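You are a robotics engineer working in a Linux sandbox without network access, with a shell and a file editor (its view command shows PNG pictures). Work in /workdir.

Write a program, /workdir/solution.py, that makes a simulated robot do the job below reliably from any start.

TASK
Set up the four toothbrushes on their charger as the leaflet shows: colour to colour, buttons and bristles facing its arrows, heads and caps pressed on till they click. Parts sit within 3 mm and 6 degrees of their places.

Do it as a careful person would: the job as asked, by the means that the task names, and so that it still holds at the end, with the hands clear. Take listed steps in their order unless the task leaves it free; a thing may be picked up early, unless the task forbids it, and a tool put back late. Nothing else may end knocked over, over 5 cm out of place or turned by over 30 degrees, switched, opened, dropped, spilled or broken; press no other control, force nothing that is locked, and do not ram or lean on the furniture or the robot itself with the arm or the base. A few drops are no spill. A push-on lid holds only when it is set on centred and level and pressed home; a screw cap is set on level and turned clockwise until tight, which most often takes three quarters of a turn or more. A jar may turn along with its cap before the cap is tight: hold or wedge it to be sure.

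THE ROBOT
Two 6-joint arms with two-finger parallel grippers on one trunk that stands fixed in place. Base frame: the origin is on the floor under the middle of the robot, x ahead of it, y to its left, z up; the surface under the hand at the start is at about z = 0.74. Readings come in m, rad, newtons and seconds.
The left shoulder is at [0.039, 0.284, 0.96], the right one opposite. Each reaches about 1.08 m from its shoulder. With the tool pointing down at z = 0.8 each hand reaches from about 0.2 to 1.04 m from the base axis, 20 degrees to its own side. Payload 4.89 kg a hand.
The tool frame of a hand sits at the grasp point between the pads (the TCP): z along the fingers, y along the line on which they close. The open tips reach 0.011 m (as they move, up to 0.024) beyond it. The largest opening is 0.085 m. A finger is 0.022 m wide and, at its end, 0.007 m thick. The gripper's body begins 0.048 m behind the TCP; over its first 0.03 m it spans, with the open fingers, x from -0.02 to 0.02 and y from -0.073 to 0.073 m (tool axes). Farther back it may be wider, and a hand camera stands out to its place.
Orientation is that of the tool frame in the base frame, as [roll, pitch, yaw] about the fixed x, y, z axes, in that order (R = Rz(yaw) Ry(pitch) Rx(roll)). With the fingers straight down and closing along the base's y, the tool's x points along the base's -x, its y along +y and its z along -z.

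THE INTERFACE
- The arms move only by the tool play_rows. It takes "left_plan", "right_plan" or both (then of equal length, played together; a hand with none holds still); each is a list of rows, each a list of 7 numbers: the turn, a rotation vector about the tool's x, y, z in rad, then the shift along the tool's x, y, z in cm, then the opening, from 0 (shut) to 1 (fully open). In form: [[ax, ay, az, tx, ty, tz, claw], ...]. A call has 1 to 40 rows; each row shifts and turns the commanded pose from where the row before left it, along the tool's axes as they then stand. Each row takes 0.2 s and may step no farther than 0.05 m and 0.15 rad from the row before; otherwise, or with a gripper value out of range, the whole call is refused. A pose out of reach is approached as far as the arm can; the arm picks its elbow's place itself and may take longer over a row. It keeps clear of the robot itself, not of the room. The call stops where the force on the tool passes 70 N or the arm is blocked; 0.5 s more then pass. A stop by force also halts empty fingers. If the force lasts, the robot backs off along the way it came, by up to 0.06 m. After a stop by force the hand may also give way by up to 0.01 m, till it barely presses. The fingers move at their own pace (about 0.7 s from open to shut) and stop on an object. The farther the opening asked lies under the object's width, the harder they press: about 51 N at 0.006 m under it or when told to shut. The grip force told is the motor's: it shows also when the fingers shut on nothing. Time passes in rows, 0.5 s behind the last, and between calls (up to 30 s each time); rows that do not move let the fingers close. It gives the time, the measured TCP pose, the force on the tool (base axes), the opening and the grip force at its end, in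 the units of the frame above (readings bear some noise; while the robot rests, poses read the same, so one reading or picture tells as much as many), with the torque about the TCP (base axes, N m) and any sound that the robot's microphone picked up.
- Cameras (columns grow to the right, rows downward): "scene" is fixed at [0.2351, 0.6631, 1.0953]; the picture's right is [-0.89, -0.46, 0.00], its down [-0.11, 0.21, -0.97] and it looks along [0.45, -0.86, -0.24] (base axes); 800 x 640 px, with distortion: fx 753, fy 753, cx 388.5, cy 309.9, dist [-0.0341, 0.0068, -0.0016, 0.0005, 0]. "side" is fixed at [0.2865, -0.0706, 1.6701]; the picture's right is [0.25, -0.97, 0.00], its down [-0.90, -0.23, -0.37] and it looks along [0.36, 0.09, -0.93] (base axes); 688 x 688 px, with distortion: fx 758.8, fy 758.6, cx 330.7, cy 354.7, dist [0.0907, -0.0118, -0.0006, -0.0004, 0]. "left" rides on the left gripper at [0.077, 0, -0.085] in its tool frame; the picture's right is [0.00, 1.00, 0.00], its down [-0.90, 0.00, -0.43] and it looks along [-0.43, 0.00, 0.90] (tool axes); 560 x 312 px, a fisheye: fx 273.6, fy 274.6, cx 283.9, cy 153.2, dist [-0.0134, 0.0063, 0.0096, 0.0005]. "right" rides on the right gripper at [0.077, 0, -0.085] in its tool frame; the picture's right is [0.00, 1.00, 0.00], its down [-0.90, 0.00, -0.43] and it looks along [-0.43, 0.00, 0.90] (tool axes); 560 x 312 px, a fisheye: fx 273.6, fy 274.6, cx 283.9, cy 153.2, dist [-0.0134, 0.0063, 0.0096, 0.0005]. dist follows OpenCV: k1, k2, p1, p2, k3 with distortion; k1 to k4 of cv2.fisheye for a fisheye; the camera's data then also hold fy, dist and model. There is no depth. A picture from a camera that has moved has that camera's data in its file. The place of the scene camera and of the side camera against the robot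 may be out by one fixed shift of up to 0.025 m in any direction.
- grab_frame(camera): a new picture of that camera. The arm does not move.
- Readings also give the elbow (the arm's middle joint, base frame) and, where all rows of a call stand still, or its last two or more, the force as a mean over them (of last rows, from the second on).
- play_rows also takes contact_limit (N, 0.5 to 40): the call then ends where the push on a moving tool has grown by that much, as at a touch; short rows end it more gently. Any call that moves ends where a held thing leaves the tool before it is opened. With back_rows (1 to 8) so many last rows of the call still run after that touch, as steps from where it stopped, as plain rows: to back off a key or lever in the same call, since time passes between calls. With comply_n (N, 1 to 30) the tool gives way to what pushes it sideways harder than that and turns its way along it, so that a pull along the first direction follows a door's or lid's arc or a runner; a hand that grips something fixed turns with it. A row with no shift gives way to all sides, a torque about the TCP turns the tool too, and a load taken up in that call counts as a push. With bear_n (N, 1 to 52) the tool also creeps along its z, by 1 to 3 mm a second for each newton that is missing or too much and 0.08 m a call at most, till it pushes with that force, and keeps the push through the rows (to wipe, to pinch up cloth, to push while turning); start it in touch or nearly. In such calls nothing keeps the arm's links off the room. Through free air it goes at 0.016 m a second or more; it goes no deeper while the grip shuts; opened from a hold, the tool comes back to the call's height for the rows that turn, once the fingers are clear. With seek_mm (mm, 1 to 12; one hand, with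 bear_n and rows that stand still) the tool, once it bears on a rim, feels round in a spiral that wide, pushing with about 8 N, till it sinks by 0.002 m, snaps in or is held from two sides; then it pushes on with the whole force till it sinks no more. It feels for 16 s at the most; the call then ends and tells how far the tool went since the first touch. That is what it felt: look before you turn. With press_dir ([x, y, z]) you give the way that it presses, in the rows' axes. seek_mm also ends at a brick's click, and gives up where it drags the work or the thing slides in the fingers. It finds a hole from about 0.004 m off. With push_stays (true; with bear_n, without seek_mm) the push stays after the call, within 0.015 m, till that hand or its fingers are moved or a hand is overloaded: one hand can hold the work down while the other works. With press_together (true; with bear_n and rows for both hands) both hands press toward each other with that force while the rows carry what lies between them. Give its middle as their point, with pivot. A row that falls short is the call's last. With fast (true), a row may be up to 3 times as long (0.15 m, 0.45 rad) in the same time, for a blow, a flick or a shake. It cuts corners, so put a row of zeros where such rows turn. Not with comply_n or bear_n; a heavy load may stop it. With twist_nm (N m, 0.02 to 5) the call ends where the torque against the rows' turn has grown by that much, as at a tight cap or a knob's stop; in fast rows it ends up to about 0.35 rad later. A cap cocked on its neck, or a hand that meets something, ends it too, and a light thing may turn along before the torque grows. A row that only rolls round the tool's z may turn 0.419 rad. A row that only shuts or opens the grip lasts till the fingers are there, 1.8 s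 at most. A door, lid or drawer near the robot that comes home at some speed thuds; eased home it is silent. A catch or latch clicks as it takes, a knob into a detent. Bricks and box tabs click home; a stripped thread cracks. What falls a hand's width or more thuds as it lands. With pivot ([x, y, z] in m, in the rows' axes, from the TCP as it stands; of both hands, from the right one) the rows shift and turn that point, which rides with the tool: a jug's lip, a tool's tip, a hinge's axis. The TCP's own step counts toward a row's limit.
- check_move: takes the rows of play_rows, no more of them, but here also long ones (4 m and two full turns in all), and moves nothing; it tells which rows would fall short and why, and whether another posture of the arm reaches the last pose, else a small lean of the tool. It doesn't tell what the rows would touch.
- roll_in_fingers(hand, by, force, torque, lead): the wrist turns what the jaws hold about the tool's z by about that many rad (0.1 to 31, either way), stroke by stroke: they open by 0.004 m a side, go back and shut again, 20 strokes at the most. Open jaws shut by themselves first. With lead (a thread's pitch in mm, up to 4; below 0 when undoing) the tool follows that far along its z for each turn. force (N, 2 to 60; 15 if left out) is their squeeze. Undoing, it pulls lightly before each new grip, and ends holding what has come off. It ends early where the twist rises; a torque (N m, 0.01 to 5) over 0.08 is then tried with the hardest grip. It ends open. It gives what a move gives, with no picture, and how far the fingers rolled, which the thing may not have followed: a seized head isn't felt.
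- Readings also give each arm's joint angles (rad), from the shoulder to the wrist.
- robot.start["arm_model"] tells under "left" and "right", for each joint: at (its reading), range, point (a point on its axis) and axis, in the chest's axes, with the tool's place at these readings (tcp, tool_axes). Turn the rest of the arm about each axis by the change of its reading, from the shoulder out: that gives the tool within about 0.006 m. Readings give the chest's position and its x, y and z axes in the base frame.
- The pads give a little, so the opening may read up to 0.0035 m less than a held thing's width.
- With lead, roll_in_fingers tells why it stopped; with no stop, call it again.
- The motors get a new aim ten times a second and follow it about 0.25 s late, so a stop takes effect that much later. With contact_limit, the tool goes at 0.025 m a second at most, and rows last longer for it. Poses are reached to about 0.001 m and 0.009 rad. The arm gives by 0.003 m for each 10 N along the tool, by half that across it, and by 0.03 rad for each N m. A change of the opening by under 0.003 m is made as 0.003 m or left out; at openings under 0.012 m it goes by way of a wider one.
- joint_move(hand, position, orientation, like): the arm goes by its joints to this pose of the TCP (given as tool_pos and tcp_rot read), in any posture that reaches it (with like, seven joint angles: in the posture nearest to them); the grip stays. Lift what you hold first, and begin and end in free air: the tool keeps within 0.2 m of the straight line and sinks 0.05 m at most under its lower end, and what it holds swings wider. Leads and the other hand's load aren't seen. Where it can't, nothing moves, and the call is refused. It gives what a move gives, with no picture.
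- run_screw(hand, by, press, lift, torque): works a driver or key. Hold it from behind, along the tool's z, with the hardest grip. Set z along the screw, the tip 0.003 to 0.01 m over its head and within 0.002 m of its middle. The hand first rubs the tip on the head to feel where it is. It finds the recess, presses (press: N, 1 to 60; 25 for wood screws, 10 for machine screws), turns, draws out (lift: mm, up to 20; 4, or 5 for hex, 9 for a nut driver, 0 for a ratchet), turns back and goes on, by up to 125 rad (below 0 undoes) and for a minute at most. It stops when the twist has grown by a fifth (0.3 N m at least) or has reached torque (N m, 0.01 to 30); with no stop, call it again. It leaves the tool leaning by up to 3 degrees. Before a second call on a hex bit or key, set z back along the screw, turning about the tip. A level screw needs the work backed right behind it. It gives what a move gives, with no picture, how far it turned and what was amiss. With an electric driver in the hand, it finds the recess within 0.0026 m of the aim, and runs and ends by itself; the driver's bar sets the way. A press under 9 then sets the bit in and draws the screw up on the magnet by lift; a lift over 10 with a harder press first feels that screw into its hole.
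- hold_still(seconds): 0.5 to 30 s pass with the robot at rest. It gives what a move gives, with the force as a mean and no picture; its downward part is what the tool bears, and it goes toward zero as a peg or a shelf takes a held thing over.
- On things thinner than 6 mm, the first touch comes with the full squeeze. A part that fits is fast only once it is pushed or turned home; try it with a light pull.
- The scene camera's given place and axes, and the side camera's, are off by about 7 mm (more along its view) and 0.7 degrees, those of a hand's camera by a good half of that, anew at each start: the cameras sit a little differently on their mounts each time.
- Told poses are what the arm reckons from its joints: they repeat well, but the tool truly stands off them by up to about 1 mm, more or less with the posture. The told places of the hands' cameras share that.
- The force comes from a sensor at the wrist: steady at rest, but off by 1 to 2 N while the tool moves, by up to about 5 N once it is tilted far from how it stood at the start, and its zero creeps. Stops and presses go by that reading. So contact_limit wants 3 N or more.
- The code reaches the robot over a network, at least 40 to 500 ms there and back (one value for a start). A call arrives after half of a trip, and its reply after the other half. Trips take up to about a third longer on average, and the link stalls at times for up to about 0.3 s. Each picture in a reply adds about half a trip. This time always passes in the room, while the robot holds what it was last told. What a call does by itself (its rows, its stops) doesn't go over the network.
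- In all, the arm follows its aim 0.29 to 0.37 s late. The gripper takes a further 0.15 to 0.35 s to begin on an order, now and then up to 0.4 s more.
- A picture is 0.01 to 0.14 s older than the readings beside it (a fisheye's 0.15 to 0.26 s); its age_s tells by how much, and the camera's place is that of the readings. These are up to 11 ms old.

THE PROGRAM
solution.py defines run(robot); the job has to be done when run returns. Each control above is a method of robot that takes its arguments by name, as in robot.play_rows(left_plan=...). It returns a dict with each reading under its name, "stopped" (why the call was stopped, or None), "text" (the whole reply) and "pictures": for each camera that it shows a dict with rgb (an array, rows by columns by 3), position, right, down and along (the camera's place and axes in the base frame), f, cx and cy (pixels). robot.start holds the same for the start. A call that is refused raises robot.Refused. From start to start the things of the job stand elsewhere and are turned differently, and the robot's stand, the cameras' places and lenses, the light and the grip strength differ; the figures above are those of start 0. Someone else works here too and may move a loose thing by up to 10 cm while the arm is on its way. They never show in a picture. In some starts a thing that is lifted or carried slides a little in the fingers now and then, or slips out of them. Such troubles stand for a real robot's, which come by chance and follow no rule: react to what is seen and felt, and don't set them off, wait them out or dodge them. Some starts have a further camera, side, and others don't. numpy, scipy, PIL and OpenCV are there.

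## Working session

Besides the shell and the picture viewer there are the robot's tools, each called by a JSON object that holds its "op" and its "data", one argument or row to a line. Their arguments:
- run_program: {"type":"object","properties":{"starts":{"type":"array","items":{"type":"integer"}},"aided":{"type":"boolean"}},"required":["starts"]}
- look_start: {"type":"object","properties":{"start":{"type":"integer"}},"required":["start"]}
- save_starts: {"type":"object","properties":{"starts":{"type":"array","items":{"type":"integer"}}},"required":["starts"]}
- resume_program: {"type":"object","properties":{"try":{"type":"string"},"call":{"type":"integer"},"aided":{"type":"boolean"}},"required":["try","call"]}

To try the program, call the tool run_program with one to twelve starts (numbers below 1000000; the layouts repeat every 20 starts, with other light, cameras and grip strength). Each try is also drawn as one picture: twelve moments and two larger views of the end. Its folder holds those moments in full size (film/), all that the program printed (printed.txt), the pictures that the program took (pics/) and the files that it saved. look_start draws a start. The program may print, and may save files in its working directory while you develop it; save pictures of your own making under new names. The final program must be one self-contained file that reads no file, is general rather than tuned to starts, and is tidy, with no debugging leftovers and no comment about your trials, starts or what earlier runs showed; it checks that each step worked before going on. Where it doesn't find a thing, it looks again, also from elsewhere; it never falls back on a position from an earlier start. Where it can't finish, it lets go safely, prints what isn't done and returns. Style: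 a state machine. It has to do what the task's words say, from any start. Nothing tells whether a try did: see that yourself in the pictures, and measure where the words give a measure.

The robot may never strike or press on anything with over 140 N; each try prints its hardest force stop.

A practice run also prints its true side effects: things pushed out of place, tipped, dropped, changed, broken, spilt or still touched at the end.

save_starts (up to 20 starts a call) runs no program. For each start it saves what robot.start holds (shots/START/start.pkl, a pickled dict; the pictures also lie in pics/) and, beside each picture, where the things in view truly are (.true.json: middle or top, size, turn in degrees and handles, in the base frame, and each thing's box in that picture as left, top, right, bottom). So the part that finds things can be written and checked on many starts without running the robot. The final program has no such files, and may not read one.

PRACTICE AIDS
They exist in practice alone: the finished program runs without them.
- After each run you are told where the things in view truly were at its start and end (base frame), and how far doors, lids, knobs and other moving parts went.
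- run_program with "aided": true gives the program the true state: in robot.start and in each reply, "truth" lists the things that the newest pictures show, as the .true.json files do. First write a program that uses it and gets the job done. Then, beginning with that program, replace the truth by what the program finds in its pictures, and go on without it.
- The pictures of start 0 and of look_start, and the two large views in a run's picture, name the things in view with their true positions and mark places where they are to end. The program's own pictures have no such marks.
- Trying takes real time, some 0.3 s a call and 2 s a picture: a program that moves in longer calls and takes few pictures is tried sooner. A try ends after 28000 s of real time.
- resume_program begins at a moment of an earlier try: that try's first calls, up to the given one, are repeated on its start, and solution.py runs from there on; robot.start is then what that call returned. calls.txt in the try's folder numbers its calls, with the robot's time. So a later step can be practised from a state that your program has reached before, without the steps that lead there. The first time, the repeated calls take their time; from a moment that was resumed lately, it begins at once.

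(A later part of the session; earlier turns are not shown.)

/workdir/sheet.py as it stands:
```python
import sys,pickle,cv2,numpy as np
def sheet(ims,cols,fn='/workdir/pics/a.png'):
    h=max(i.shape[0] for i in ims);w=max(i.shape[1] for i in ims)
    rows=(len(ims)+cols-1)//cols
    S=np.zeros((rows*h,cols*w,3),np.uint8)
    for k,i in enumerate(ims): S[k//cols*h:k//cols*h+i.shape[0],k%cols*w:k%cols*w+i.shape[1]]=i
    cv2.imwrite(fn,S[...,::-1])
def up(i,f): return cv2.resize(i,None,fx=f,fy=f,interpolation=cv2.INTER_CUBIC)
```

```bash
cd /workdir && wc -l src/*.py hook.py dev.py && ls runs/007_start0 | head -20 && head -150 runs/007_start0/trace.txt | cut -c1-200
```

```text
  214 src/a_geometry.py
  374 src/b_motion.py
  321 src/c_view.py
  257 src/d_find.py
  119 src/e_look.py
  163 src/f_plan.py
  315 src/z_job.py
   89 hook.py
   43 dev.py
 1895 total
calls.txt
film
film.png
log.pkl
pics
printed.txt
solution.py
trace.txt
[0 0s] survey cpu 0 
[16 25s]       right z 1.1 F [-0. -0.  0.] w 0.0851   ['left_mean force', 'right_mean force']
[28 41s] calibrate cpu 1 
[39 72s]    fit calibrate 0.99 moved 10.9 0.6 charger [0.5331 0.0085 0.7693] tilt 0.1 yaw -39.4 | err [ 0.1 -0.5  0.3] T 0 -39.0
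[50 100s]    fit calibrate 0.98 moved 0.6 0.3 charger [0.5336 0.0085 0.7692] tilt 0.1 yaw -39.4 | err [ 0.6 -0.5  0.2] T 0 -39.0
[50 100s] identify cpu 5 
[50 100s]    fit follow_charger 0.99 moved 0.3 0.3 charger [0.5334 0.0084 0.7693] tilt 0.4 yaw -39.4 | err [ 0.4 -0.6  0.3] T 0 -39.0
[50 100s]       found blue handle [0.6876 0.165  0.8208] tilt 0.0 yaw 90.0 | err [-0.4  0.   0.8] T 0 -65.0
[50 100s]       found orange handle [0.5876 0.1659 0.8205] tilt 0.0 yaw 90.0 | err [-0.4 -0.1  0.5] T 0 -130.0
[50 100s]       found green handle [0.7381 0.2446 0.8206] tilt 0.0 yaw 90.0 | err [ 0.1 -0.4  0.6] T 0 -40.0
[50 100s]       found pink handle [0.6384 0.2455 0.8205] tilt 0.0 yaw 90.0 | err [ 0.4 -0.5  0.5] T 0 -105.0
[50 100s]       found blue head [ 0.6846 -0.2252  0.7856] tilt 0.0 yaw 90.0 | err [ 0.6 -0.2  0.6] T 0 -120.0
[50 100s]       found orange head [ 0.5939 -0.3146  0.7851] tilt 0.0 yaw 90.3 | err [-0.1 -0.6  0.1] T 0 -55.0
[50 100s]       found green head [ 0.5945 -0.2244  0.7853] tilt 0.0 yaw 90.0 | err [ 0.5 -0.4  0.3] T 0 -80.0
[50 100s]       found pink head [ 0.6841 -0.3152  0.7851] tilt 0.0 yaw 90.1 | err [ 0.1 -0.2  0.1] T 0 -140.0
[50 100s]       found blue cap [ 0.7713 -0.2091  0.7621] tilt 90.0 yaw -143.3 | err [ 0.3 -0.1  0.1] T 89 37.0
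[50 100s]       found orange cap [0.7843 0.1425 0.7619] tilt 90.0 yaw 89.4 | err [ 0.3 -2.5 -0.1] T 89 -100.0
[50 100s]       found green cap [ 0.7338 -0.1523  0.7621] tilt 90.0 yaw 166.3 | err [ 0.8 -0.3  0.1] T 89 158.0
[50 100s]       found pink cap [ 0.7885 -0.0179  0.7622] tilt 90.0 yaw 12.6 | err [-0.5  0.1  0.2] T 89 -20.0
[50 100s] choose cpu 18 None
[50 100s] plan_charger cpu 18 
[50 100s] pick cpu 18 charger [0.5334 0.0084 0.7693] tilt 0.4 yaw -39.4 | err [ 0.4 -0.6  0.3] T 0 -39.0
[50 100s]    plan right stage cost 1.44 w 0.039 at [ 0.  0. 43.] pick z [ 0.    0.01 -1.  ] x [-0.63 -0.77 -0.01] place z [ 0.  0. -1.] x [-1.  0.  0.] [ 0.44  -0.04   0.783]
[51 116s]       right z 1.0997 F [ 0. -0. -0.] w 0.049   ['left_mean force', 'right_mean force']
[53 120s]    fit pick [0.99] moved 0.6 0.0 charger [0.5336 0.0085 0.7688] tilt 0.4 yaw -39.4 | err [ 0.6 -0.5 -0.2] T 0 -39.0
[56 127s]       right z 0.7922 F [-2.  2.  1.] w 0.0391   ['left_mean force', 'right_mean force']
[57 129s] set_down cpu 18 
[60 137s]       right z 0.7827 F [ 0. -0. -8.] w 0.0391 stopped in row 14 (right hand): the forc  ['stopped in row 14 (right hand)']
[61 138s]       right z 0.7824 F [ 1. -0.  0.] w 0.0486   ['left_mean force', 'right_mean force']
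[62 141s] survey cpu 19 
[64 146s]       right z 1.1003 F [1. 0. 0.] w 0.0851   ['left_mean force', 'right_mean force']
[90 184s] identify cpu 19 
[90 184s]    fit follow_charger 0.99 moved 1.3 0.8 charger [ 0.4341 -0.0414  0.7599] tilt 0.9 yaw -90.1 | err [ 0.1 -0.4  0.9] T 0 -90.0
[90 184s]       found blue handle [0.6877 0.165  0.8207] tilt 0.0 yaw 90.0 | err [-0.3 -0.   0.7] T 0 -65.0
[90 184s]       found orange handle [0.5877 0.1659 0.8204] tilt 0.0 yaw 90.3 | err [-0.3 -0.1  0.4] T 0 -130.0
[90 184s]       found green handle [0.7381 0.2445 0.8207] tilt 0.0 yaw 90.0 | err [ 0.1 -0.5  0.7] T 0 -40.0
[90 184s]       found pink handle [0.6385 0.2455 0.8203] tilt 0.1 yaw 89.9 | err [ 0.5 -0.5  0.3] T 0 -105.0
[90 184s]       found blue head [ 0.6845 -0.2254  0.7856] tilt 0.0 yaw 90.0 | err [ 0.5 -0.4  0.6] T 0 -120.0
[90 184s]       found orange head [ 0.5938 -0.3147  0.7852] tilt 0.0 yaw 90.5 | err [-0.2 -0.7  0.2] T 0 -55.0
[90 184s]       found green head [ 0.5943 -0.2246  0.7853] tilt 0.0 yaw 89.6 | err [ 0.3 -0.6  0.3] T 0 -80.0
[90 184s]       found pink head [ 0.6838 -0.3156  0.7851] tilt 0.0 yaw 90.1 | err [-0.2 -0.6  0.1] T 0 -140.0
[90 184s]       found blue cap [ 0.7712 -0.2093  0.7621] tilt 90.0 yaw 170.3 | err [ 0.2 -0.3  0.1] T 89 37.0
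[90 184s]       found orange cap [0.7843 0.1425 0.7618] tilt 90.0 yaw 80.4 | err [ 0.3 -2.5 -0.2] T 89 -100.0
[90 184s]       found green cap [ 0.7338 -0.1524  0.7621] tilt 90.0 yaw -29.1 | err [ 0.8 -0.4  0.1] T 89 158.0
[90 184s]       found pink cap [ 0.7903 -0.0187  0.7624] tilt 90.0 yaw 159.2 | err [ 1.3 -0.7  0.4] T 89 -20.0
[90 184s] choose cpu 33 charger [ 0.4341 -0.0414  0.7599] tilt 0.9 yaw -90.1 | err [ 0.1 -0.4  0.9] T 0 -90.0
[90 184s] plan_part cpu 33 orange handle [0.5877 0.1659 0.8204] tilt 0.0 yaw 90.3 | err [-0.3 -0.1  0.4] T 0 -130.0
[94 205s] pick cpu 34 orange handle [0.5875 0.1661 0.8203] tilt 0.1 yaw -128.7 | err [-0.5  0.1  0.3] T 0 -130.0
[94 205s]    plan left seat cost 0.40 w 0.028 at [ -0.  -0. 111.] pick z [ 0.  0. -1.] x [-0.78  0.63 -0.  ] place z [ 0.02  0.   -1.  ] x [-1.    0.   -0.02] [ 0.438 -0.012  0.868]
[95 208s]       left z 0.8912 F [ 0.  0. -1.] w 0.0426   ['left_mean force', 'right_mean force']
[97 213s]    fit pick [0.44] moved 0.4 0.1 orange handle [0.5878 0.1662 0.8203] tilt 0.2 yaw -128.7 | err [-0.2  0.2  0.3] T 0 -130.0
[97 213s] SETBACK the orange handle is no longer where it was
[97 213s] recover cpu 34 
[97 213s] survey cpu 34 
[99 218s]       left z 1.1002 F [0. 0. 0.] w 0.0851   ['left_mean force', 'right_mean force']
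[125 256s] identify cpu 34 
[125 256s]    fit follow_charger 1.0 moved 0.3 0.5 charger [ 0.4343 -0.0413  0.7602] tilt 0.5 yaw -90.0 | err [ 0.3 -0.3  1.2] T 0 -90.0
[125 256s]       found blue handle [0.6879 0.1651 0.8207] tilt 0.0 yaw 90.0 | err [-0.1  0.1  0.7] T 0 -65.0
[125 256s]       found orange handle [0.5878 0.1659 0.8207] tilt 0.0 yaw 90.1 | err [-0.2 -0.1  0.7] T 0 -130.0
[125 256s]       found green handle [0.7383 0.2447 0.8207] tilt 0.0 yaw 90.4 | err [ 0.3 -0.3  0.7] T 0 -40.0
[125 256s]       found pink handle [0.6386 0.2455 0.8205] tilt 0.1 yaw 90.0 | err [ 0.6 -0.5  0.5] T 0 -105.0
[125 256s]       found blue head [ 0.6846 -0.2252  0.7855] tilt 0.0 yaw 89.8 | err [ 0.6 -0.2  0.5] T 0 -120.0
[125 256s]       found orange head [ 0.594  -0.3147  0.7851] tilt 0.0 yaw 90.0 | err [-0.  -0.7  0.1] T 0 -55.0
[125 256s]       found green head [ 0.5944 -0.2242  0.7854] tilt 0.0 yaw 90.0 | err [ 0.4 -0.2  0.4] T 0 -80.0
[125 256s]       found pink head [ 0.6841 -0.3154  0.7852] tilt 0.0 yaw 90.0 | err [ 0.1 -0.4  0.2] T 0 -140.0
[125 256s]       found blue cap [ 0.7714 -0.2091  0.7622] tilt 90.0 yaw 42.7 | err [ 0.4 -0.1  0.2] T 89 37.0
[125 256s]       found orange cap [0.7844 0.1443 0.7623] tilt 90.0 yaw 74.9 | err [ 0.4 -0.7  0.3] T 89 -100.0
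[125 256s]       found green cap [ 0.734  -0.1524  0.7619] tilt 90.0 yaw -172.1 | err [ 1.  -0.4 -0.1] T 89 158.0
[125 256s]       found pink cap [ 0.7888 -0.0179  0.762 ] tilt 90.0 yaw -11.6 | err [-0.2  0.1  0. ] T 89 -20.0
[125 256s] choose cpu 55 orange handle [0.5878 0.1659 0.8207] tilt 0.0 yaw 90.1 | err [-0.2 -0.1  0.7] T 0 -130.0
[125 256s] plan_part cpu 55 pink handle [0.6386 0.2455 0.8205] tilt 0.1 yaw 90.0 | err [ 0.6 -0.5  0.5] T 0 -105.0
[129 284s] pick cpu 56 pink handle [0.6384 0.2455 0.8203] tilt 0.0 yaw -105.0 | err [ 0.4 -0.5  0.3] T 0 -105.0
[129 284s]    plan left seat cost 0.46 w 0.028 at [  0.   0. 111.] pick z [ 0.  0. -1.] x [-0.97  0.26 -0.  ] place z [ 0.01  0.   -1.  ] x [-1.    0.   -0.01] [ 0.439 -0.131  0.868]
[130 287s]       left z 0.8923 F [ 1.  1. -0.] w 0.0426   ['left_mean force', 'right_mean force']
[132 291s]    fit pick [0.93] moved 0.5 0.1 pink handle [0.6381 0.2457 0.8203] tilt 0.1 yaw -105.0 | err [ 0.1 -0.3  0.3] T 0 -105.0
[135 298s]       left z 0.8614 F [0. 0. 0.] w 0.0281   ['left_mean force', 'right_mean force']
[136 301s] line_up cpu 56 
[142 320s]    fit see_in_hand [0.78] moved 3.2 2.8 pink handle [ 0.4399 -0.1315  0.8692] tilt 2.2 yaw -89.8 | err [-0.1 -0.5 22.2] T 1 -91.0
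[142 320s] SETBACK the button of the pink handle does not show
[142 320s] recover cpu 57 
[142 320s] survey cpu 57 
[144 329s]       left z 1.1 F [ 0. -0. -0.] w 0.0205 stopped in row 15 (left hand): the held  thud ['stopped in row 15 (left hand)']
[144 329s] SETBACK the left arm stopped on its way: stopped in row 15 (left hand): the held thing left the tool; the commanded pose is now the measured one
[144 329s] recover cpu 57 
[144 329s] survey cpu 57 
[146 333s]       left z 1.0999 F [-0.  0.  0.] w 0.0847   ['left_mean force', 'right_mean force']
[172 371s] identify cpu 58 
[172 371s]    fit follow_charger 0.99 moved 1.1 1.9 charger [ 0.4341 -0.0411  0.7597] tilt 1.5 yaw -89.9 | err [ 0.1 -0.1  0.7] T 0 -90.0
[172 371s]       found blue handle [0.6877 0.1649 0.8208] tilt 0.0 yaw 90.0 | err [-0.3 -0.1  0.8] T 0 -65.0
[172 371s]       found orange handle [0.5877 0.1661 0.8206] tilt 0.1 yaw 90.1 | err [-0.3  0.1  0.6] T 0 -130.0
[172 371s]       found green handle [0.7381 0.2445 0.8208] tilt 0.0 yaw 90.0 | err [ 0.1 -0.5  0.8] T 0 -40.0
[172 371s]       found pink handle [0.416 0.277 0.755] tilt 90.0 yaw 156.8 | err [0. 0. 1.] T 90 -105.0
[172 371s]       found blue head [ 0.6845 -0.2252  0.7854] tilt 0.0 yaw 90.0 | err [ 0.5 -0.2  0.4] T 0 -120.0
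[172 371s]       found orange head [ 0.5937 -0.3144  0.7852] tilt 0.0 yaw 90.4 | err [-0.3 -0.4  0.2] T 0 -55.0
[172 371s]       found green head [ 0.5944 -0.2244  0.7854] tilt 0.0 yaw 90.1 | err [ 0.4 -0.4  0.4] T 0 -80.0
[172 371s]       found pink head [ 0.6841 -0.3153  0.7851] tilt 0.0 yaw 90.1 | err [ 0.1 -0.3  0.1] T 0 -140.0
[172 371s]       found blue cap [ 0.7714 -0.2089  0.762 ] tilt 90.0 yaw 37.7 | err [0.4 0.1 0. ] T 89 37.0
[172 371s]       found orange cap [0.7844 0.1443 0.7623] tilt 90.0 yaw 80.2 | err [ 0.4 -0.7  0.3] T 89 -100.0
[172 371s]       found green cap [ 0.7338 -0.1523  0.7619] tilt 90.0 yaw -23.4 | err [ 0.8 -0.3 -0.1] T 89 158.0
[172 371s]       found pink cap [ 0.7904 -0.0186  0.7625] tilt 90.0 yaw 159.2 | err [ 1.4 -0.6  0.5] T 89 -20.0
[172 371s] choose cpu 75 pink handle [0.416 0.277 0.755] tilt 90.0 yaw 156.8 | err [0. 0. 1.] T 90 -105.0
[172 371s] plan_part cpu 75 blue handle [0.6877 0.1649 0.8208] tilt 0.0 yaw 90.0 | err [-0.3 -0.1  0.8] T 0 -65.0
[176 395s] pick cpu 76 blue handle [0.6877 0.1652 0.8199] tilt 0.1 yaw -66.0 | err [-0.3  0.2 -0.1] T 0 -65.0
[176 395s]    plan left seat cost 0.28 w 0.028 at [  0.   0. 111.] pick z [ 0. -0. -1.] x [-0.91 -0.41 -0.  ] place z [-0.03  0.01 -1.  ] x [-1.   -0.    0.03] [0.443 0.048 0.868]
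[177 398s]       left z 0.8914 F [ 1.  1. -0.] w 0.0422   ['left_mean force', 'right_mean force']
[179 401s]    fit pick [0.9] moved 0.1 0.0 blue handle [0.6878 0.1652 0.8199] tilt 0.1 yaw -66.0 | err [-0.2  0.2 -0.1] T 0 -65.0
[182 408s]       left z 0.8603 F [-0.  0.  1.] w 0.0281   ['left_mean force', 'right_mean force']
[183 410s] line_up cpu 76 
[189 426s]    fit see_in_hand [0.94] moved 5.0 2.8 blue handle [0.4445 0.048  0.8691] tilt 1.0 yaw -90.9 | err [ 1.5 -1.   0.1] T 2 -89.0
[189 426s]    fit line_up [0.81 0.94 0.92] moved 4.6 5.8 blue handle [0.4429 0.0482 0.8697] tilt 1.4 yaw -88.6 | err [-0.1 -0.8  0.7] T 2 -89.0
[189 426s]    fit line_up [0.98 0.91 0.96] moved 1.0 0.3 charger [ 0.4341 -0.0413  0.7587] tilt 1.3 yaw -90.0 | err [ 0.1 -0.3 -0.3] T 0 -90.0
[191 429s]    fit see_in_hand [0.92] moved 4.7 2.1 blue handle [0.4439 0.0481 0.8523] tilt 0.5 yaw -91.0 | err [ 1.9 -0.9 -1.7] T 2 -91.0
[191 429s] line_up cpu 77 
[197 444s]    fit see_in_hand [0.93] moved 1.1 0.5 blue handle [0.4429 0.0485 0.8686] tilt 0.6 yaw -90.1 | err [ 1.9 -0.5 -1.4] T 3 -90.0
[197 444s]    fit line_up [0.8  0.9  0.91] moved 4.8 3.7 blue handle [0.4413 0.0487 0.8694] tilt 3.1 yaw -90.3 | err [ 0.3 -0.3 -0.6] T 3 -90.0
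[197 444s]    fit line_up [0.99 0.97 0.96] moved 0.5 0.2 charger [ 0.4344 -0.0413  0.7584] tilt 1.1 yaw -90.1 | err [ 0.4 -0.3 -0.6] T 0 -90.0
[199 447s]    fit see_in_hand [0.92] moved 5.1 2.7 blue handle [0.4442 0.0483 0.8526] tilt 1.4 yaw -91.1 | err [ 2.2 -0.7 -1.4] T 1 -90.0
[199 447s] line_up cpu 79 
[205 462s]    fit see_in_hand [0.94] moved 1.8 0.6 blue handle [0.4419 0.0491 0.8687] tilt 1.2 yaw -89.6 | err [ 1.9  0.1 -0.3] T 4 -89.0
[205 462s]    fit line_up [0.84 0.95 0.92] moved 4.1 5.3 blue handle [0.4406 0.0493 0.8691] tilt 3.4 yaw -87.8 | err [0.6 0.3 0.1] T 4 -89.0
[205 462s]    fit line_up [0.99 0.96 0.95] moved 0.5 0.2 charger [ 0.434  -0.0411  0.7587] tilt 1.0 yaw -90.0 | err [ 0.  -0.1 -0.3] T 0 -90.0
[207 464s]    fit see_in_hand [0.92] moved 4.8 2.6 blue handle [0.4437 0.0481 0.8531] tilt 1.5 yaw -90.8 | err [ 1.7 -0.9 -0.9] T 1 -91.0
[207 464s] line_up cpu 80 
[213 483s]    fit see_in_hand [0.94] moved 0.7 0.4 blue handle [0.442  0.0499 0.8669] tilt 1.4 yaw -90.0 | err [ 2.  -0.1 -1.1] T 3 -90.0
[213 483s]    fit line_up [0.8  0.88 0.91] moved 4.3 3.6 blue handle [0.4405 0.0501 0.8679] tilt 3.5 yaw -90.0 | err [ 0.5  0.1 -0.1] T 3 -90.0
[213 483s]    fit line_up [0.98 0.98 0.96] moved 0.4 0.2 charger [ 0.434  -0.0413  0.7584] tilt 0.8 yaw -90.0 | err [-0.  -0.3 -0.6] T 0 -90.0
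[215 486s]    fit see_in_hand [0.91] moved 5.7 3.2 blue handle [0.4434 0.0488 0.8535] tilt 2.0 yaw -91.2 | err [ 2.4 -0.2 -1.5] T 1 -90.0
[215 486s] line_up cpu 82 
[215 486s] SETBACK the blue handle does not go on
[215 486s] recover cpu 82 
[215 486s] set_down cpu 82 
[217 489s]    fit see_in_hand [0.96] moved 6.0 3.7 blue handle [ 0.6186 -0.019   0.8449] tilt 3.0 yaw -121.9 | err [ 0.6  0.  -1.1] T 3 -119.0
[219 495s]       left z 0.8601 F [ 0. -0.  1.] w 0.0281 stopped in row 15 (left hand): the force  ['stopped in row 15 (left hand)']
[220 496s]       left z 0.8601 F [-0. -0.  0.] w 0.0414   ['left_mean force', 'right_mean force']
[221 498s] plan_again cpu 82 
[221 498s] plan_part cpu 82 blue handle [ 0.6199 -0.0204  0.8186] tilt 0.1 yaw -120.0 | err [-0.1 -0.4 -1.4] T 0 -117.0
[226 510s] pick cpu 84 blue handle [ 0.6201 -0.0201  0.82  ] tilt 0.1 yaw -117.1 | err [ 0.1 -0.1 -0. ] T 0 -117.0
[226 510s]    plan right seat cost 0.48 w 0.028 at [ -0.  -0. 111.] pick z [ 0. -0. -1.] x [-0.89  0.45 -0.  ] place z [-0.01 -0.   -1.  ] x [-1.    0.    0.01] [0.442 0.049 0.866]
[227 513s]       right z 0.8888 F [ 1. -0.  0.] w 0.0426   ['left_mean force', 'right_mean force']
[229 515s]    fit pick [0.86] moved 0.6 0.2 blue handle [ 0.6205 -0.0203  0.8199] tilt 0.2 yaw -117.1 | err [ 0.5 -0.3 -0.1] T 0 -117.0
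[232 522s]       right z 0.8608 F [1. 0. 0.] w 0.0281   ['left_mean force', 'right_mean force']
[233 524s] line_up cpu 84 
[239 538s]    fit see_in_hand [0.86] moved 7.7 3.3 blue handle [0.4442 0.0481 0.8647] tilt 2.2 yaw -91.1 | err [ 4.2 -0.9 -2.3] T 1 -90.0
[239 538s]    fit line_up [0.81 0.99 0.94] moved 8.1 3.7 blue handle [0.4408 0.0487 0.8665] tilt 1.5 yaw -90.5 | err [ 0.8 -0.3 -0.5] T 1 -90.0
[239 538s]    fit line_up [0.97 0.92 0.83] moved 0.7 0.2 charger [ 0.4346 -0.0414  0.7584] tilt 0.6 yaw -90.0 | err [ 0.6 -0.4 -0.6] T 0 -90.0
[241 540s]    fit see_in_hand [0.87] moved 8.1 3.7 blue handle [0.4452 0.0477 0.8515] tilt 2.7 yaw -91.7 | err [ 5.2 -1.3 -3.5] T 1 -90.0
[241 540s] line_up cpu 84 
[247 553s]    fit see_in_hand [0.85] moved 2.4 1.0 blue handle [0.4411 0.0487 0.8698] tilt 0.2 yaw -89.4 | err [ 4.1 -1.3 -1.2] T 4 -88.0
[247 553s]    fit line_up [0.77 0.95 0.95] moved 8.3 4.2 blue handle [0.438  0.0491 0.871 ] tilt 4.0 yaw -88.7 | err [ 1.  -0.9 -0. ] T 4 -88.0
[247 553s]    fit line_up [0.98 0.92 0.78] moved 0.2 0.2 charger [ 0.4345 -0.0413  0.7586] tilt 0.5 yaw -90.1 | err [ 0.5 -0.3 -0.4] T 0 -90.0
```

```bash
cd /workdir && cat src/z_job.py
```

```text
# --------------------------------------------------------- the state machine

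MOST_TRIES = 8
MOST_SETBACKS = 25
HARDEST_PRESS = 54


class Job:
    """Each state is a method that returns the next state; a Setback leads to `recover`."""

    def __init__(self, robot):
        self.world = World([Arm(robot, "left"), Arm(robot, "right")])
        self.views = []
        self.charger_moves = 0
        self.inspections = 0
        self.setbacks = 0
        self.thing = self.move = None
        self.to_seat = False
        self.aims = 0

    def run(self):
        state = self.survey
        while state:
            try:
                state = state()
            except Setback as setback:
                print(f"{state.__name__}: {setback}")
                self.setbacks += 1
                state = self.recover if self.setbacks < MOST_SETBACKS else self.finish

    # ---- getting to know the table

    def survey(self):
        world = self.world
        scatter = 0.04 if self.views else 0
        self.park()
        self.views = [view for arm in world.arms for view in look_around(world, arm, scatter)]
        for arm in world.arms:
            arm.palette = arm.palette or Palette([view for view in self.views if view.arm is arm])
        return self.identify if all(arm.calibrated for arm in world.arms) else self.calibrate

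    def calibrate(self):
        world = self.world
        if not (find_furniture(world, self.views) and find_charger(world, self.views)):
            raise Setback("the board, the leaflet or the charger is not in sight")
        front = world.charger.pose[:3, 0]
        near = bearing(-np.copysign(1, front[0]) * front)
        for arm in (arm for arm in world.arms if not arm.calibrated):
            views = [view for view in self.views if view.arm is arm]
            for turn, slant, roll in np.array([(0, 45, 0), (180, 45, 180), (0, 10, 0), (90, 20, 0), (180, 15, 0)]) * DEG:
                views.append(look_at(world, arm, along(world.charger.pose, RIM)[None], near - arm.side * turn, slant,
                                     0.21, [world.charger], roll=roll))
            world.travel(arm, arm.rest)
            arm.calibrated = calibrate(world, arm, views)
            if not arm.calibrated:
                raise Setback(f"the {arm.name} camera's pictures of the charger disagree")
        return self.identify

    def identify(self):
        world = self.world
        if not find_furniture(world, self.views):
            raise Setback("the board or the leaflet is not in sight")
        loose = [part for part in world.parts.values() if not part.seated]
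        for part in loose:
            part.pose = None
        self.follow_charger()
        world.clutter = 0
        for part in 2 * sorted(loose, key=lambda part: -part.shape.radius):
            if part.pose is None:
                part.pose = search(world, part, self.views)
                if part.pose is not None and part.shape is HEAD and not part.tries:
                    world.pegs.append(part.pose[:3, 3])
        return self.choose

    def follow_charger(self):
        """Find the charger in the survey, wherever it now is; what is seated on it goes along."""
        world = self.world
        before = world.charger.pose
        riders = {part: inv(before) @ part.pose for part in world.parts.values() if part.seated}

        def put(place):
            world.charger.pose = place
            for part, relative in riders.items():
                part.pose = place @ relative

        for anew in (False, True):
            if not anew or find_charger(world, self.views):
                put(world.charger.pose)
                guess = Guess(world, world.charger, world.charger.pose, marks=True)
                fit([guess], self.views, WIDE_REACHES[2:])
                if guess.match > 0.7:
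                    return put(guess.pose)
        put(before)
        raise Setback("the charger cannot be made out")

    # ---- deciding what to do next

    def choose(self):
        world = self.world
        charger = world.charger.pose
        well_placed = (angle_between(charger[:3, 2], Z) < 2 * DEG and angle_between(charger[:3, 0], -X) < 15 * DEG
                       and abs(charger[1, 3]) < 0.12 and abs(world.off_board(charger[None, :3, 3])[0]) > 0.045)
        if not well_placed and self.charger_moves < 4 and not any(part.seated for part in world.parts.values()):
            self.charger_moves += 1
            return self.plan_charger
        for shape in (HANDLE, HEAD, CAP):
            due = [part for part in world.parts.values() if part.shape is shape and not part.seated
                   and world.mate(part).seated and part.tries < MOST_TRIES]
            if due:
                self.thing = min(due, key=lambda part: -1 if part.pose is None else part.tries + part.pose[0, 3])
                self.thing.tries += 1
                return self.survey if self.thing.pose is None else self.plan_part
        return self.inspect

    def plan_charger(self):
        world = self.world
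        goals = charger_goals(world)
        self.thing, self.to_seat = world.charger, False
        self.move = plan_move(world, world.charger, charger_grasps(), lambda grasp: goals, 0.03)
        return self.pick if self.move else self.choose

    def plan_part(self):
        """Take the part straight to its seat if a grasp allows that, else to where it can be gripped anew."""
        world, part = self.world, self.thing
        nearer = max(world.arms, key=lambda arm: arm.side * part.pose[1, 3])
        world.travel(world.other(nearer), world.other(nearer).rest)
        examine(world, nearer, part)
        if self.sits_right(part):
            part.seated = True
            return self.choose
        grasps, seats, lift = grasps_for(part), seat_goals(world, part), OVERLAP[part.shape] + 0.02
        self.move = plan_move(world, part, [grasp for grasp in grasps if grasp.seats], lambda grasp: seats, lift)
        self.to_seat = bool(self.move)
        self.move = (self.move or plan_move(world, part, grasps, resting_goals(world, part, True), 0.03)
                     or plan_move(world, part, grasps, resting_goals(world, part, False), 0.03))
        if not self.move:
            print(f"plan_part: there is no room yet to grip the {part.name}")
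        return self.pick if self.move else self.choose

    def sits_right(self, part):
        off = inv(self.world.seat(part)) @ part.pose
        return (norm(off[:3, 3]) < 0.0025 and angle_between(off[:3, 2], Z) < 5 * DEG
                and (part.shape is not HANDLE or abs(bearing(off[:3, 0])) < 3.5 * DEG))

    # ---- moving one thing

    def pick(self):
        world, thing, (arm, grasp, _, _) = self.world, self.thing, self.move
        world.travel(world.other(arm), world.other(arm).rest)
        arm.grip(grasp.wide)
        world.travel(arm, backed(thing.pose @ grasp.tool, STANDOFF))
        guess = Guess(world, thing, thing.pose, (0.0007, 0.0007, 0.0002, 0.003, 0.003, 0.01), shift(thing.pose[:3, 3]))
        fit([guess], [look(world, arm)], WIDE_REACHES[3:])
        if guess.matches[0] < 0.5 or gap(guess.pose, thing.pose)[0] > 0.004:
            raise Setback(f"the {thing.name} is no longer where it was")
        thing.pose = guess.pose
        tool = thing.pose @ grasp.tool
        arm.glide(backed(tool, 0.8 * STANDOFF))
        if arm.feel(tool, 7, 0.004) and gap(arm.tool, tool)[0] > 0.003:
            arm.glide(backed(tool, STANDOFF))
            raise Setback(f"the fingers met something on their way to the {thing.name}")
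        arm.grip(grasp.tight)
        if not -0.004 < arm.width - grasp.width < (0.0012 if getattr(thing, "shape", None) is HEAD and self.to_seat else 0.004):
            width = arm.width
            self.let_go(arm)
            raise Setback(f"the grip on the {thing.name} is {width / MM:.1f} mm wide")
        arm.hold(thing, arm.tool @ inv(grasp.tool))
        on_charger = thing is not world.charger and thing.pose[2, 3] > world.ground(thing.pose[:3, 3]) + 0.015
        arm.glide(shift((0.04 if on_charger else 0.025) * Z) @ arm.aim, 0.01)
        self.aims = 0
        return self.line_up if self.to_seat else self.set_down

    def set_down(self):
        world, (arm, _, goal, _) = self.world, self.move
        world.travel(arm, shift(0.025 * Z) @ goal @ inv(arm.in_hand))
        if arm.held is not world.charger:
            see_in_hand(world, arm)
        tool = goal @ inv(arm.in_hand)
        arm.glide(shift(0.015 * Z) @ tool, 0.01)
        arm.feel(shift(-0.008 * Z) @ tool, 6 if arm.held is world.charger else 3.5, 0.0015)
        self.let_go(arm)
        return self.survey if self.thing is world.charger else self.plan_again

    def plan_again(self):
        self.thing.tries += 0.5
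        return self.plan_part if self.thing.tries < MOST_TRIES else self.choose

    def over_seat(self, arm, height):
        """The tool pose that holds the part this far over its seat."""
        seat = self.world.seat(arm.held)
        if arm.held.shape is CAP:
            seat = frame(seat[:3, 2], self.move.goal[:3, 0], seat[:3, 3])
        return seat @ shift(np.multiply.outer(height, Z)) @ inv(arm.in_hand)

    def line_up(self):
        """Hold the part over its seat, and measure one against the other with both cameras."""
        world, part, arm = self.world, self.thing, self.move.arm
        mate, watcher, overlap = world.mate(part), world.other(arm), OVERLAP[part.shape]
        self.aims += 1
        if self.aims > 4:
            raise Setback(f"the {part.name} does not go on")
        world.travel(arm, self.over_seat(arm, overlap + 0.02))
        points = np.vstack([body_points(part, 0, 0.8), carry(world.seat(part), circle(0.012, overlap, 8))
                            if mate is world.charger else body_points(mate, 0.3, 0.9)])
        front = bearing(world.charger.pose[:3, 0])
        watched = []
        for turn in (130, 40):
            watched.append(look_at(world, watcher, points, front - watcher.side * turn * DEG, 55 * DEG, 0.2,
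                                   [part, mate], watched))
        views = [see_in_hand(world, arm), *watched]
        if part.shape is HANDLE and not find_front(world, part, views):
            raise Setback(f"the button of the {part.name} does not show")
        held, below = held_guess(world, arm), standing_guess(world, mate, mate.pose)
        held.marks = True
        fit([held, below], views, WIDE_REACHES[3:], loose=[[view] for view in watched])
        if below.match < 0.5:
            raise Setback(f"the {mate.name} is no longer where it was")
        if np.any(held.matches < 0.5):
            return self.line_up
        mate.pose = below.pose
        arm.hold(part, held.pose)
        path = self.over_seat(arm, np.linspace(0, overlap + 0.01, 4))
        if world.room_at(arm, path, arm.width).min() < 0:
            raise Setback(f"the {part.name} has slid too far in the fingers")
        arm.glide(self.over_seat(arm, overlap + 0.007), 0.008)
        before = part.pose
        see_in_hand(world, arm)
        if gap(before, part.pose)[0] > 0.002:
            return self.line_up
        arm.hold(part, before)
        return self.press

    def press(self):
        """Slide the part on; a head or cap is then pressed harder, step by step, until it clicks."""
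        world, part, arm = self.world, self.thing, self.move.arm
        seat, unloaded, arm.heard = world.seat(part), arm.force, ""
        arm.feel(self.over_seat(arm, -0.008), 15, 0.0025)
        if local(seat, part.pose[None, :3, 3])[0, 2] > (0.004 if part.shape is HANDLE else OVERLAP[part.shape] - 0.004):
            arm.glide(self.over_seat(arm, OVERLAP[part.shape] + 0.02), 0.008)
            return self.line_up
        for _ in range(0 if part.shape is HANDLE else 16):
            if "snap" in arm.heard or (arm.force - unloaded) @ seat[:3, 2] > HARDEST_PRESS:
                break
            if arm.play(shift(np.outer([-0.001, -0.0025], seat[:3, 2])) @ arm.aim):
                break
        arm.play(between(arm.aim, arm.tool, np.array([0.4, 0.8, 1])))
        self.let_go(arm)
        return self.verify

    def verify(self):
        world, part, arm = self.world, self.thing, self.move.arm
        views = [look(world, each) for each in (arm, world.other(arm))]
        mate = world.mate(part)
        guess, below = standing_guess(world, part, world.seat(part)), standing_guess(world, mate, mate.pose)
        fit([guess, below], views, WIDE_REACHES[2:], loose=[views[1:]])
        if min(guess.match, below.match) > 0.5:
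            part.pose, mate.pose = guess.pose, below.pose
            part.seated = self.sits_right(part)
        if "snap" in arm.heard and part.shape is not HANDLE:
            part.seated, part.pose = True, world.seat(part)
        return self.choose

    def let_go(self, arm):
        arm.held = None
        arm.grip(max(self.move.grasp.wide, min(arm.width + 0.008, FULL_OPEN)))
        arm.glide(backed(arm.aim, STANDOFF), 0.015)

    # ---- ending, and going on after a setback

    def inspect(self):
        return self.finish

    def recover(self):
        """Put down what is still held, then look at everything afresh."""
        world = self.world
        for arm in world.arms:
            if arm.held and arm.width < self.move.grasp.width - 0.005:
                arm.held.pose, arm.held = (arm.held.pose if arm.held is world.charger else None), None
            if arm.held:
                grasp = Grasp(inv(arm.in_hand), self.move.grasp.width)
                goal = None
                for standing in (True, False) if self.to_seat else ():
                    cost, goal = cheapest_goal(world, arm, arm.held, grasp, resting_goals(world, arm.held, standing)(grasp), 0.03)
                    if np.isfinite(cost):
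                        self.move, self.to_seat = Move(arm, grasp, goal, cost), False
                        return self.set_down
                self.lower(arm)
        return self.survey

    def lower(self, arm):
        """Let down what the arm holds just where it is."""
        arm.feel(shift((self.world.table - arm.aim[2, 3]) * Z) @ arm.aim, 5, 0.004)
        self.let_go(arm)

    def park(self):
        for arm in sorted(self.world.arms, key=lambda arm: -arm.side * arm.aim[1, 3]):
            self.world.travel(arm, arm.rest)
            arm.grip(FULL_OPEN)

    def finish(self):
        try:
            for arm in self.world.arms:
                if arm.held:
                    self.lower(arm)
            self.park()
        except Setback as setback:
            print(f"finish: {setback}")
        missing = [part.name for part in self.world.parts.values() if not part.seated]
        print("Not done: " + ", ".join(missing) if missing else "All four toothbrushes are set up.")


def run(robot):
    Job(robot).run()
```

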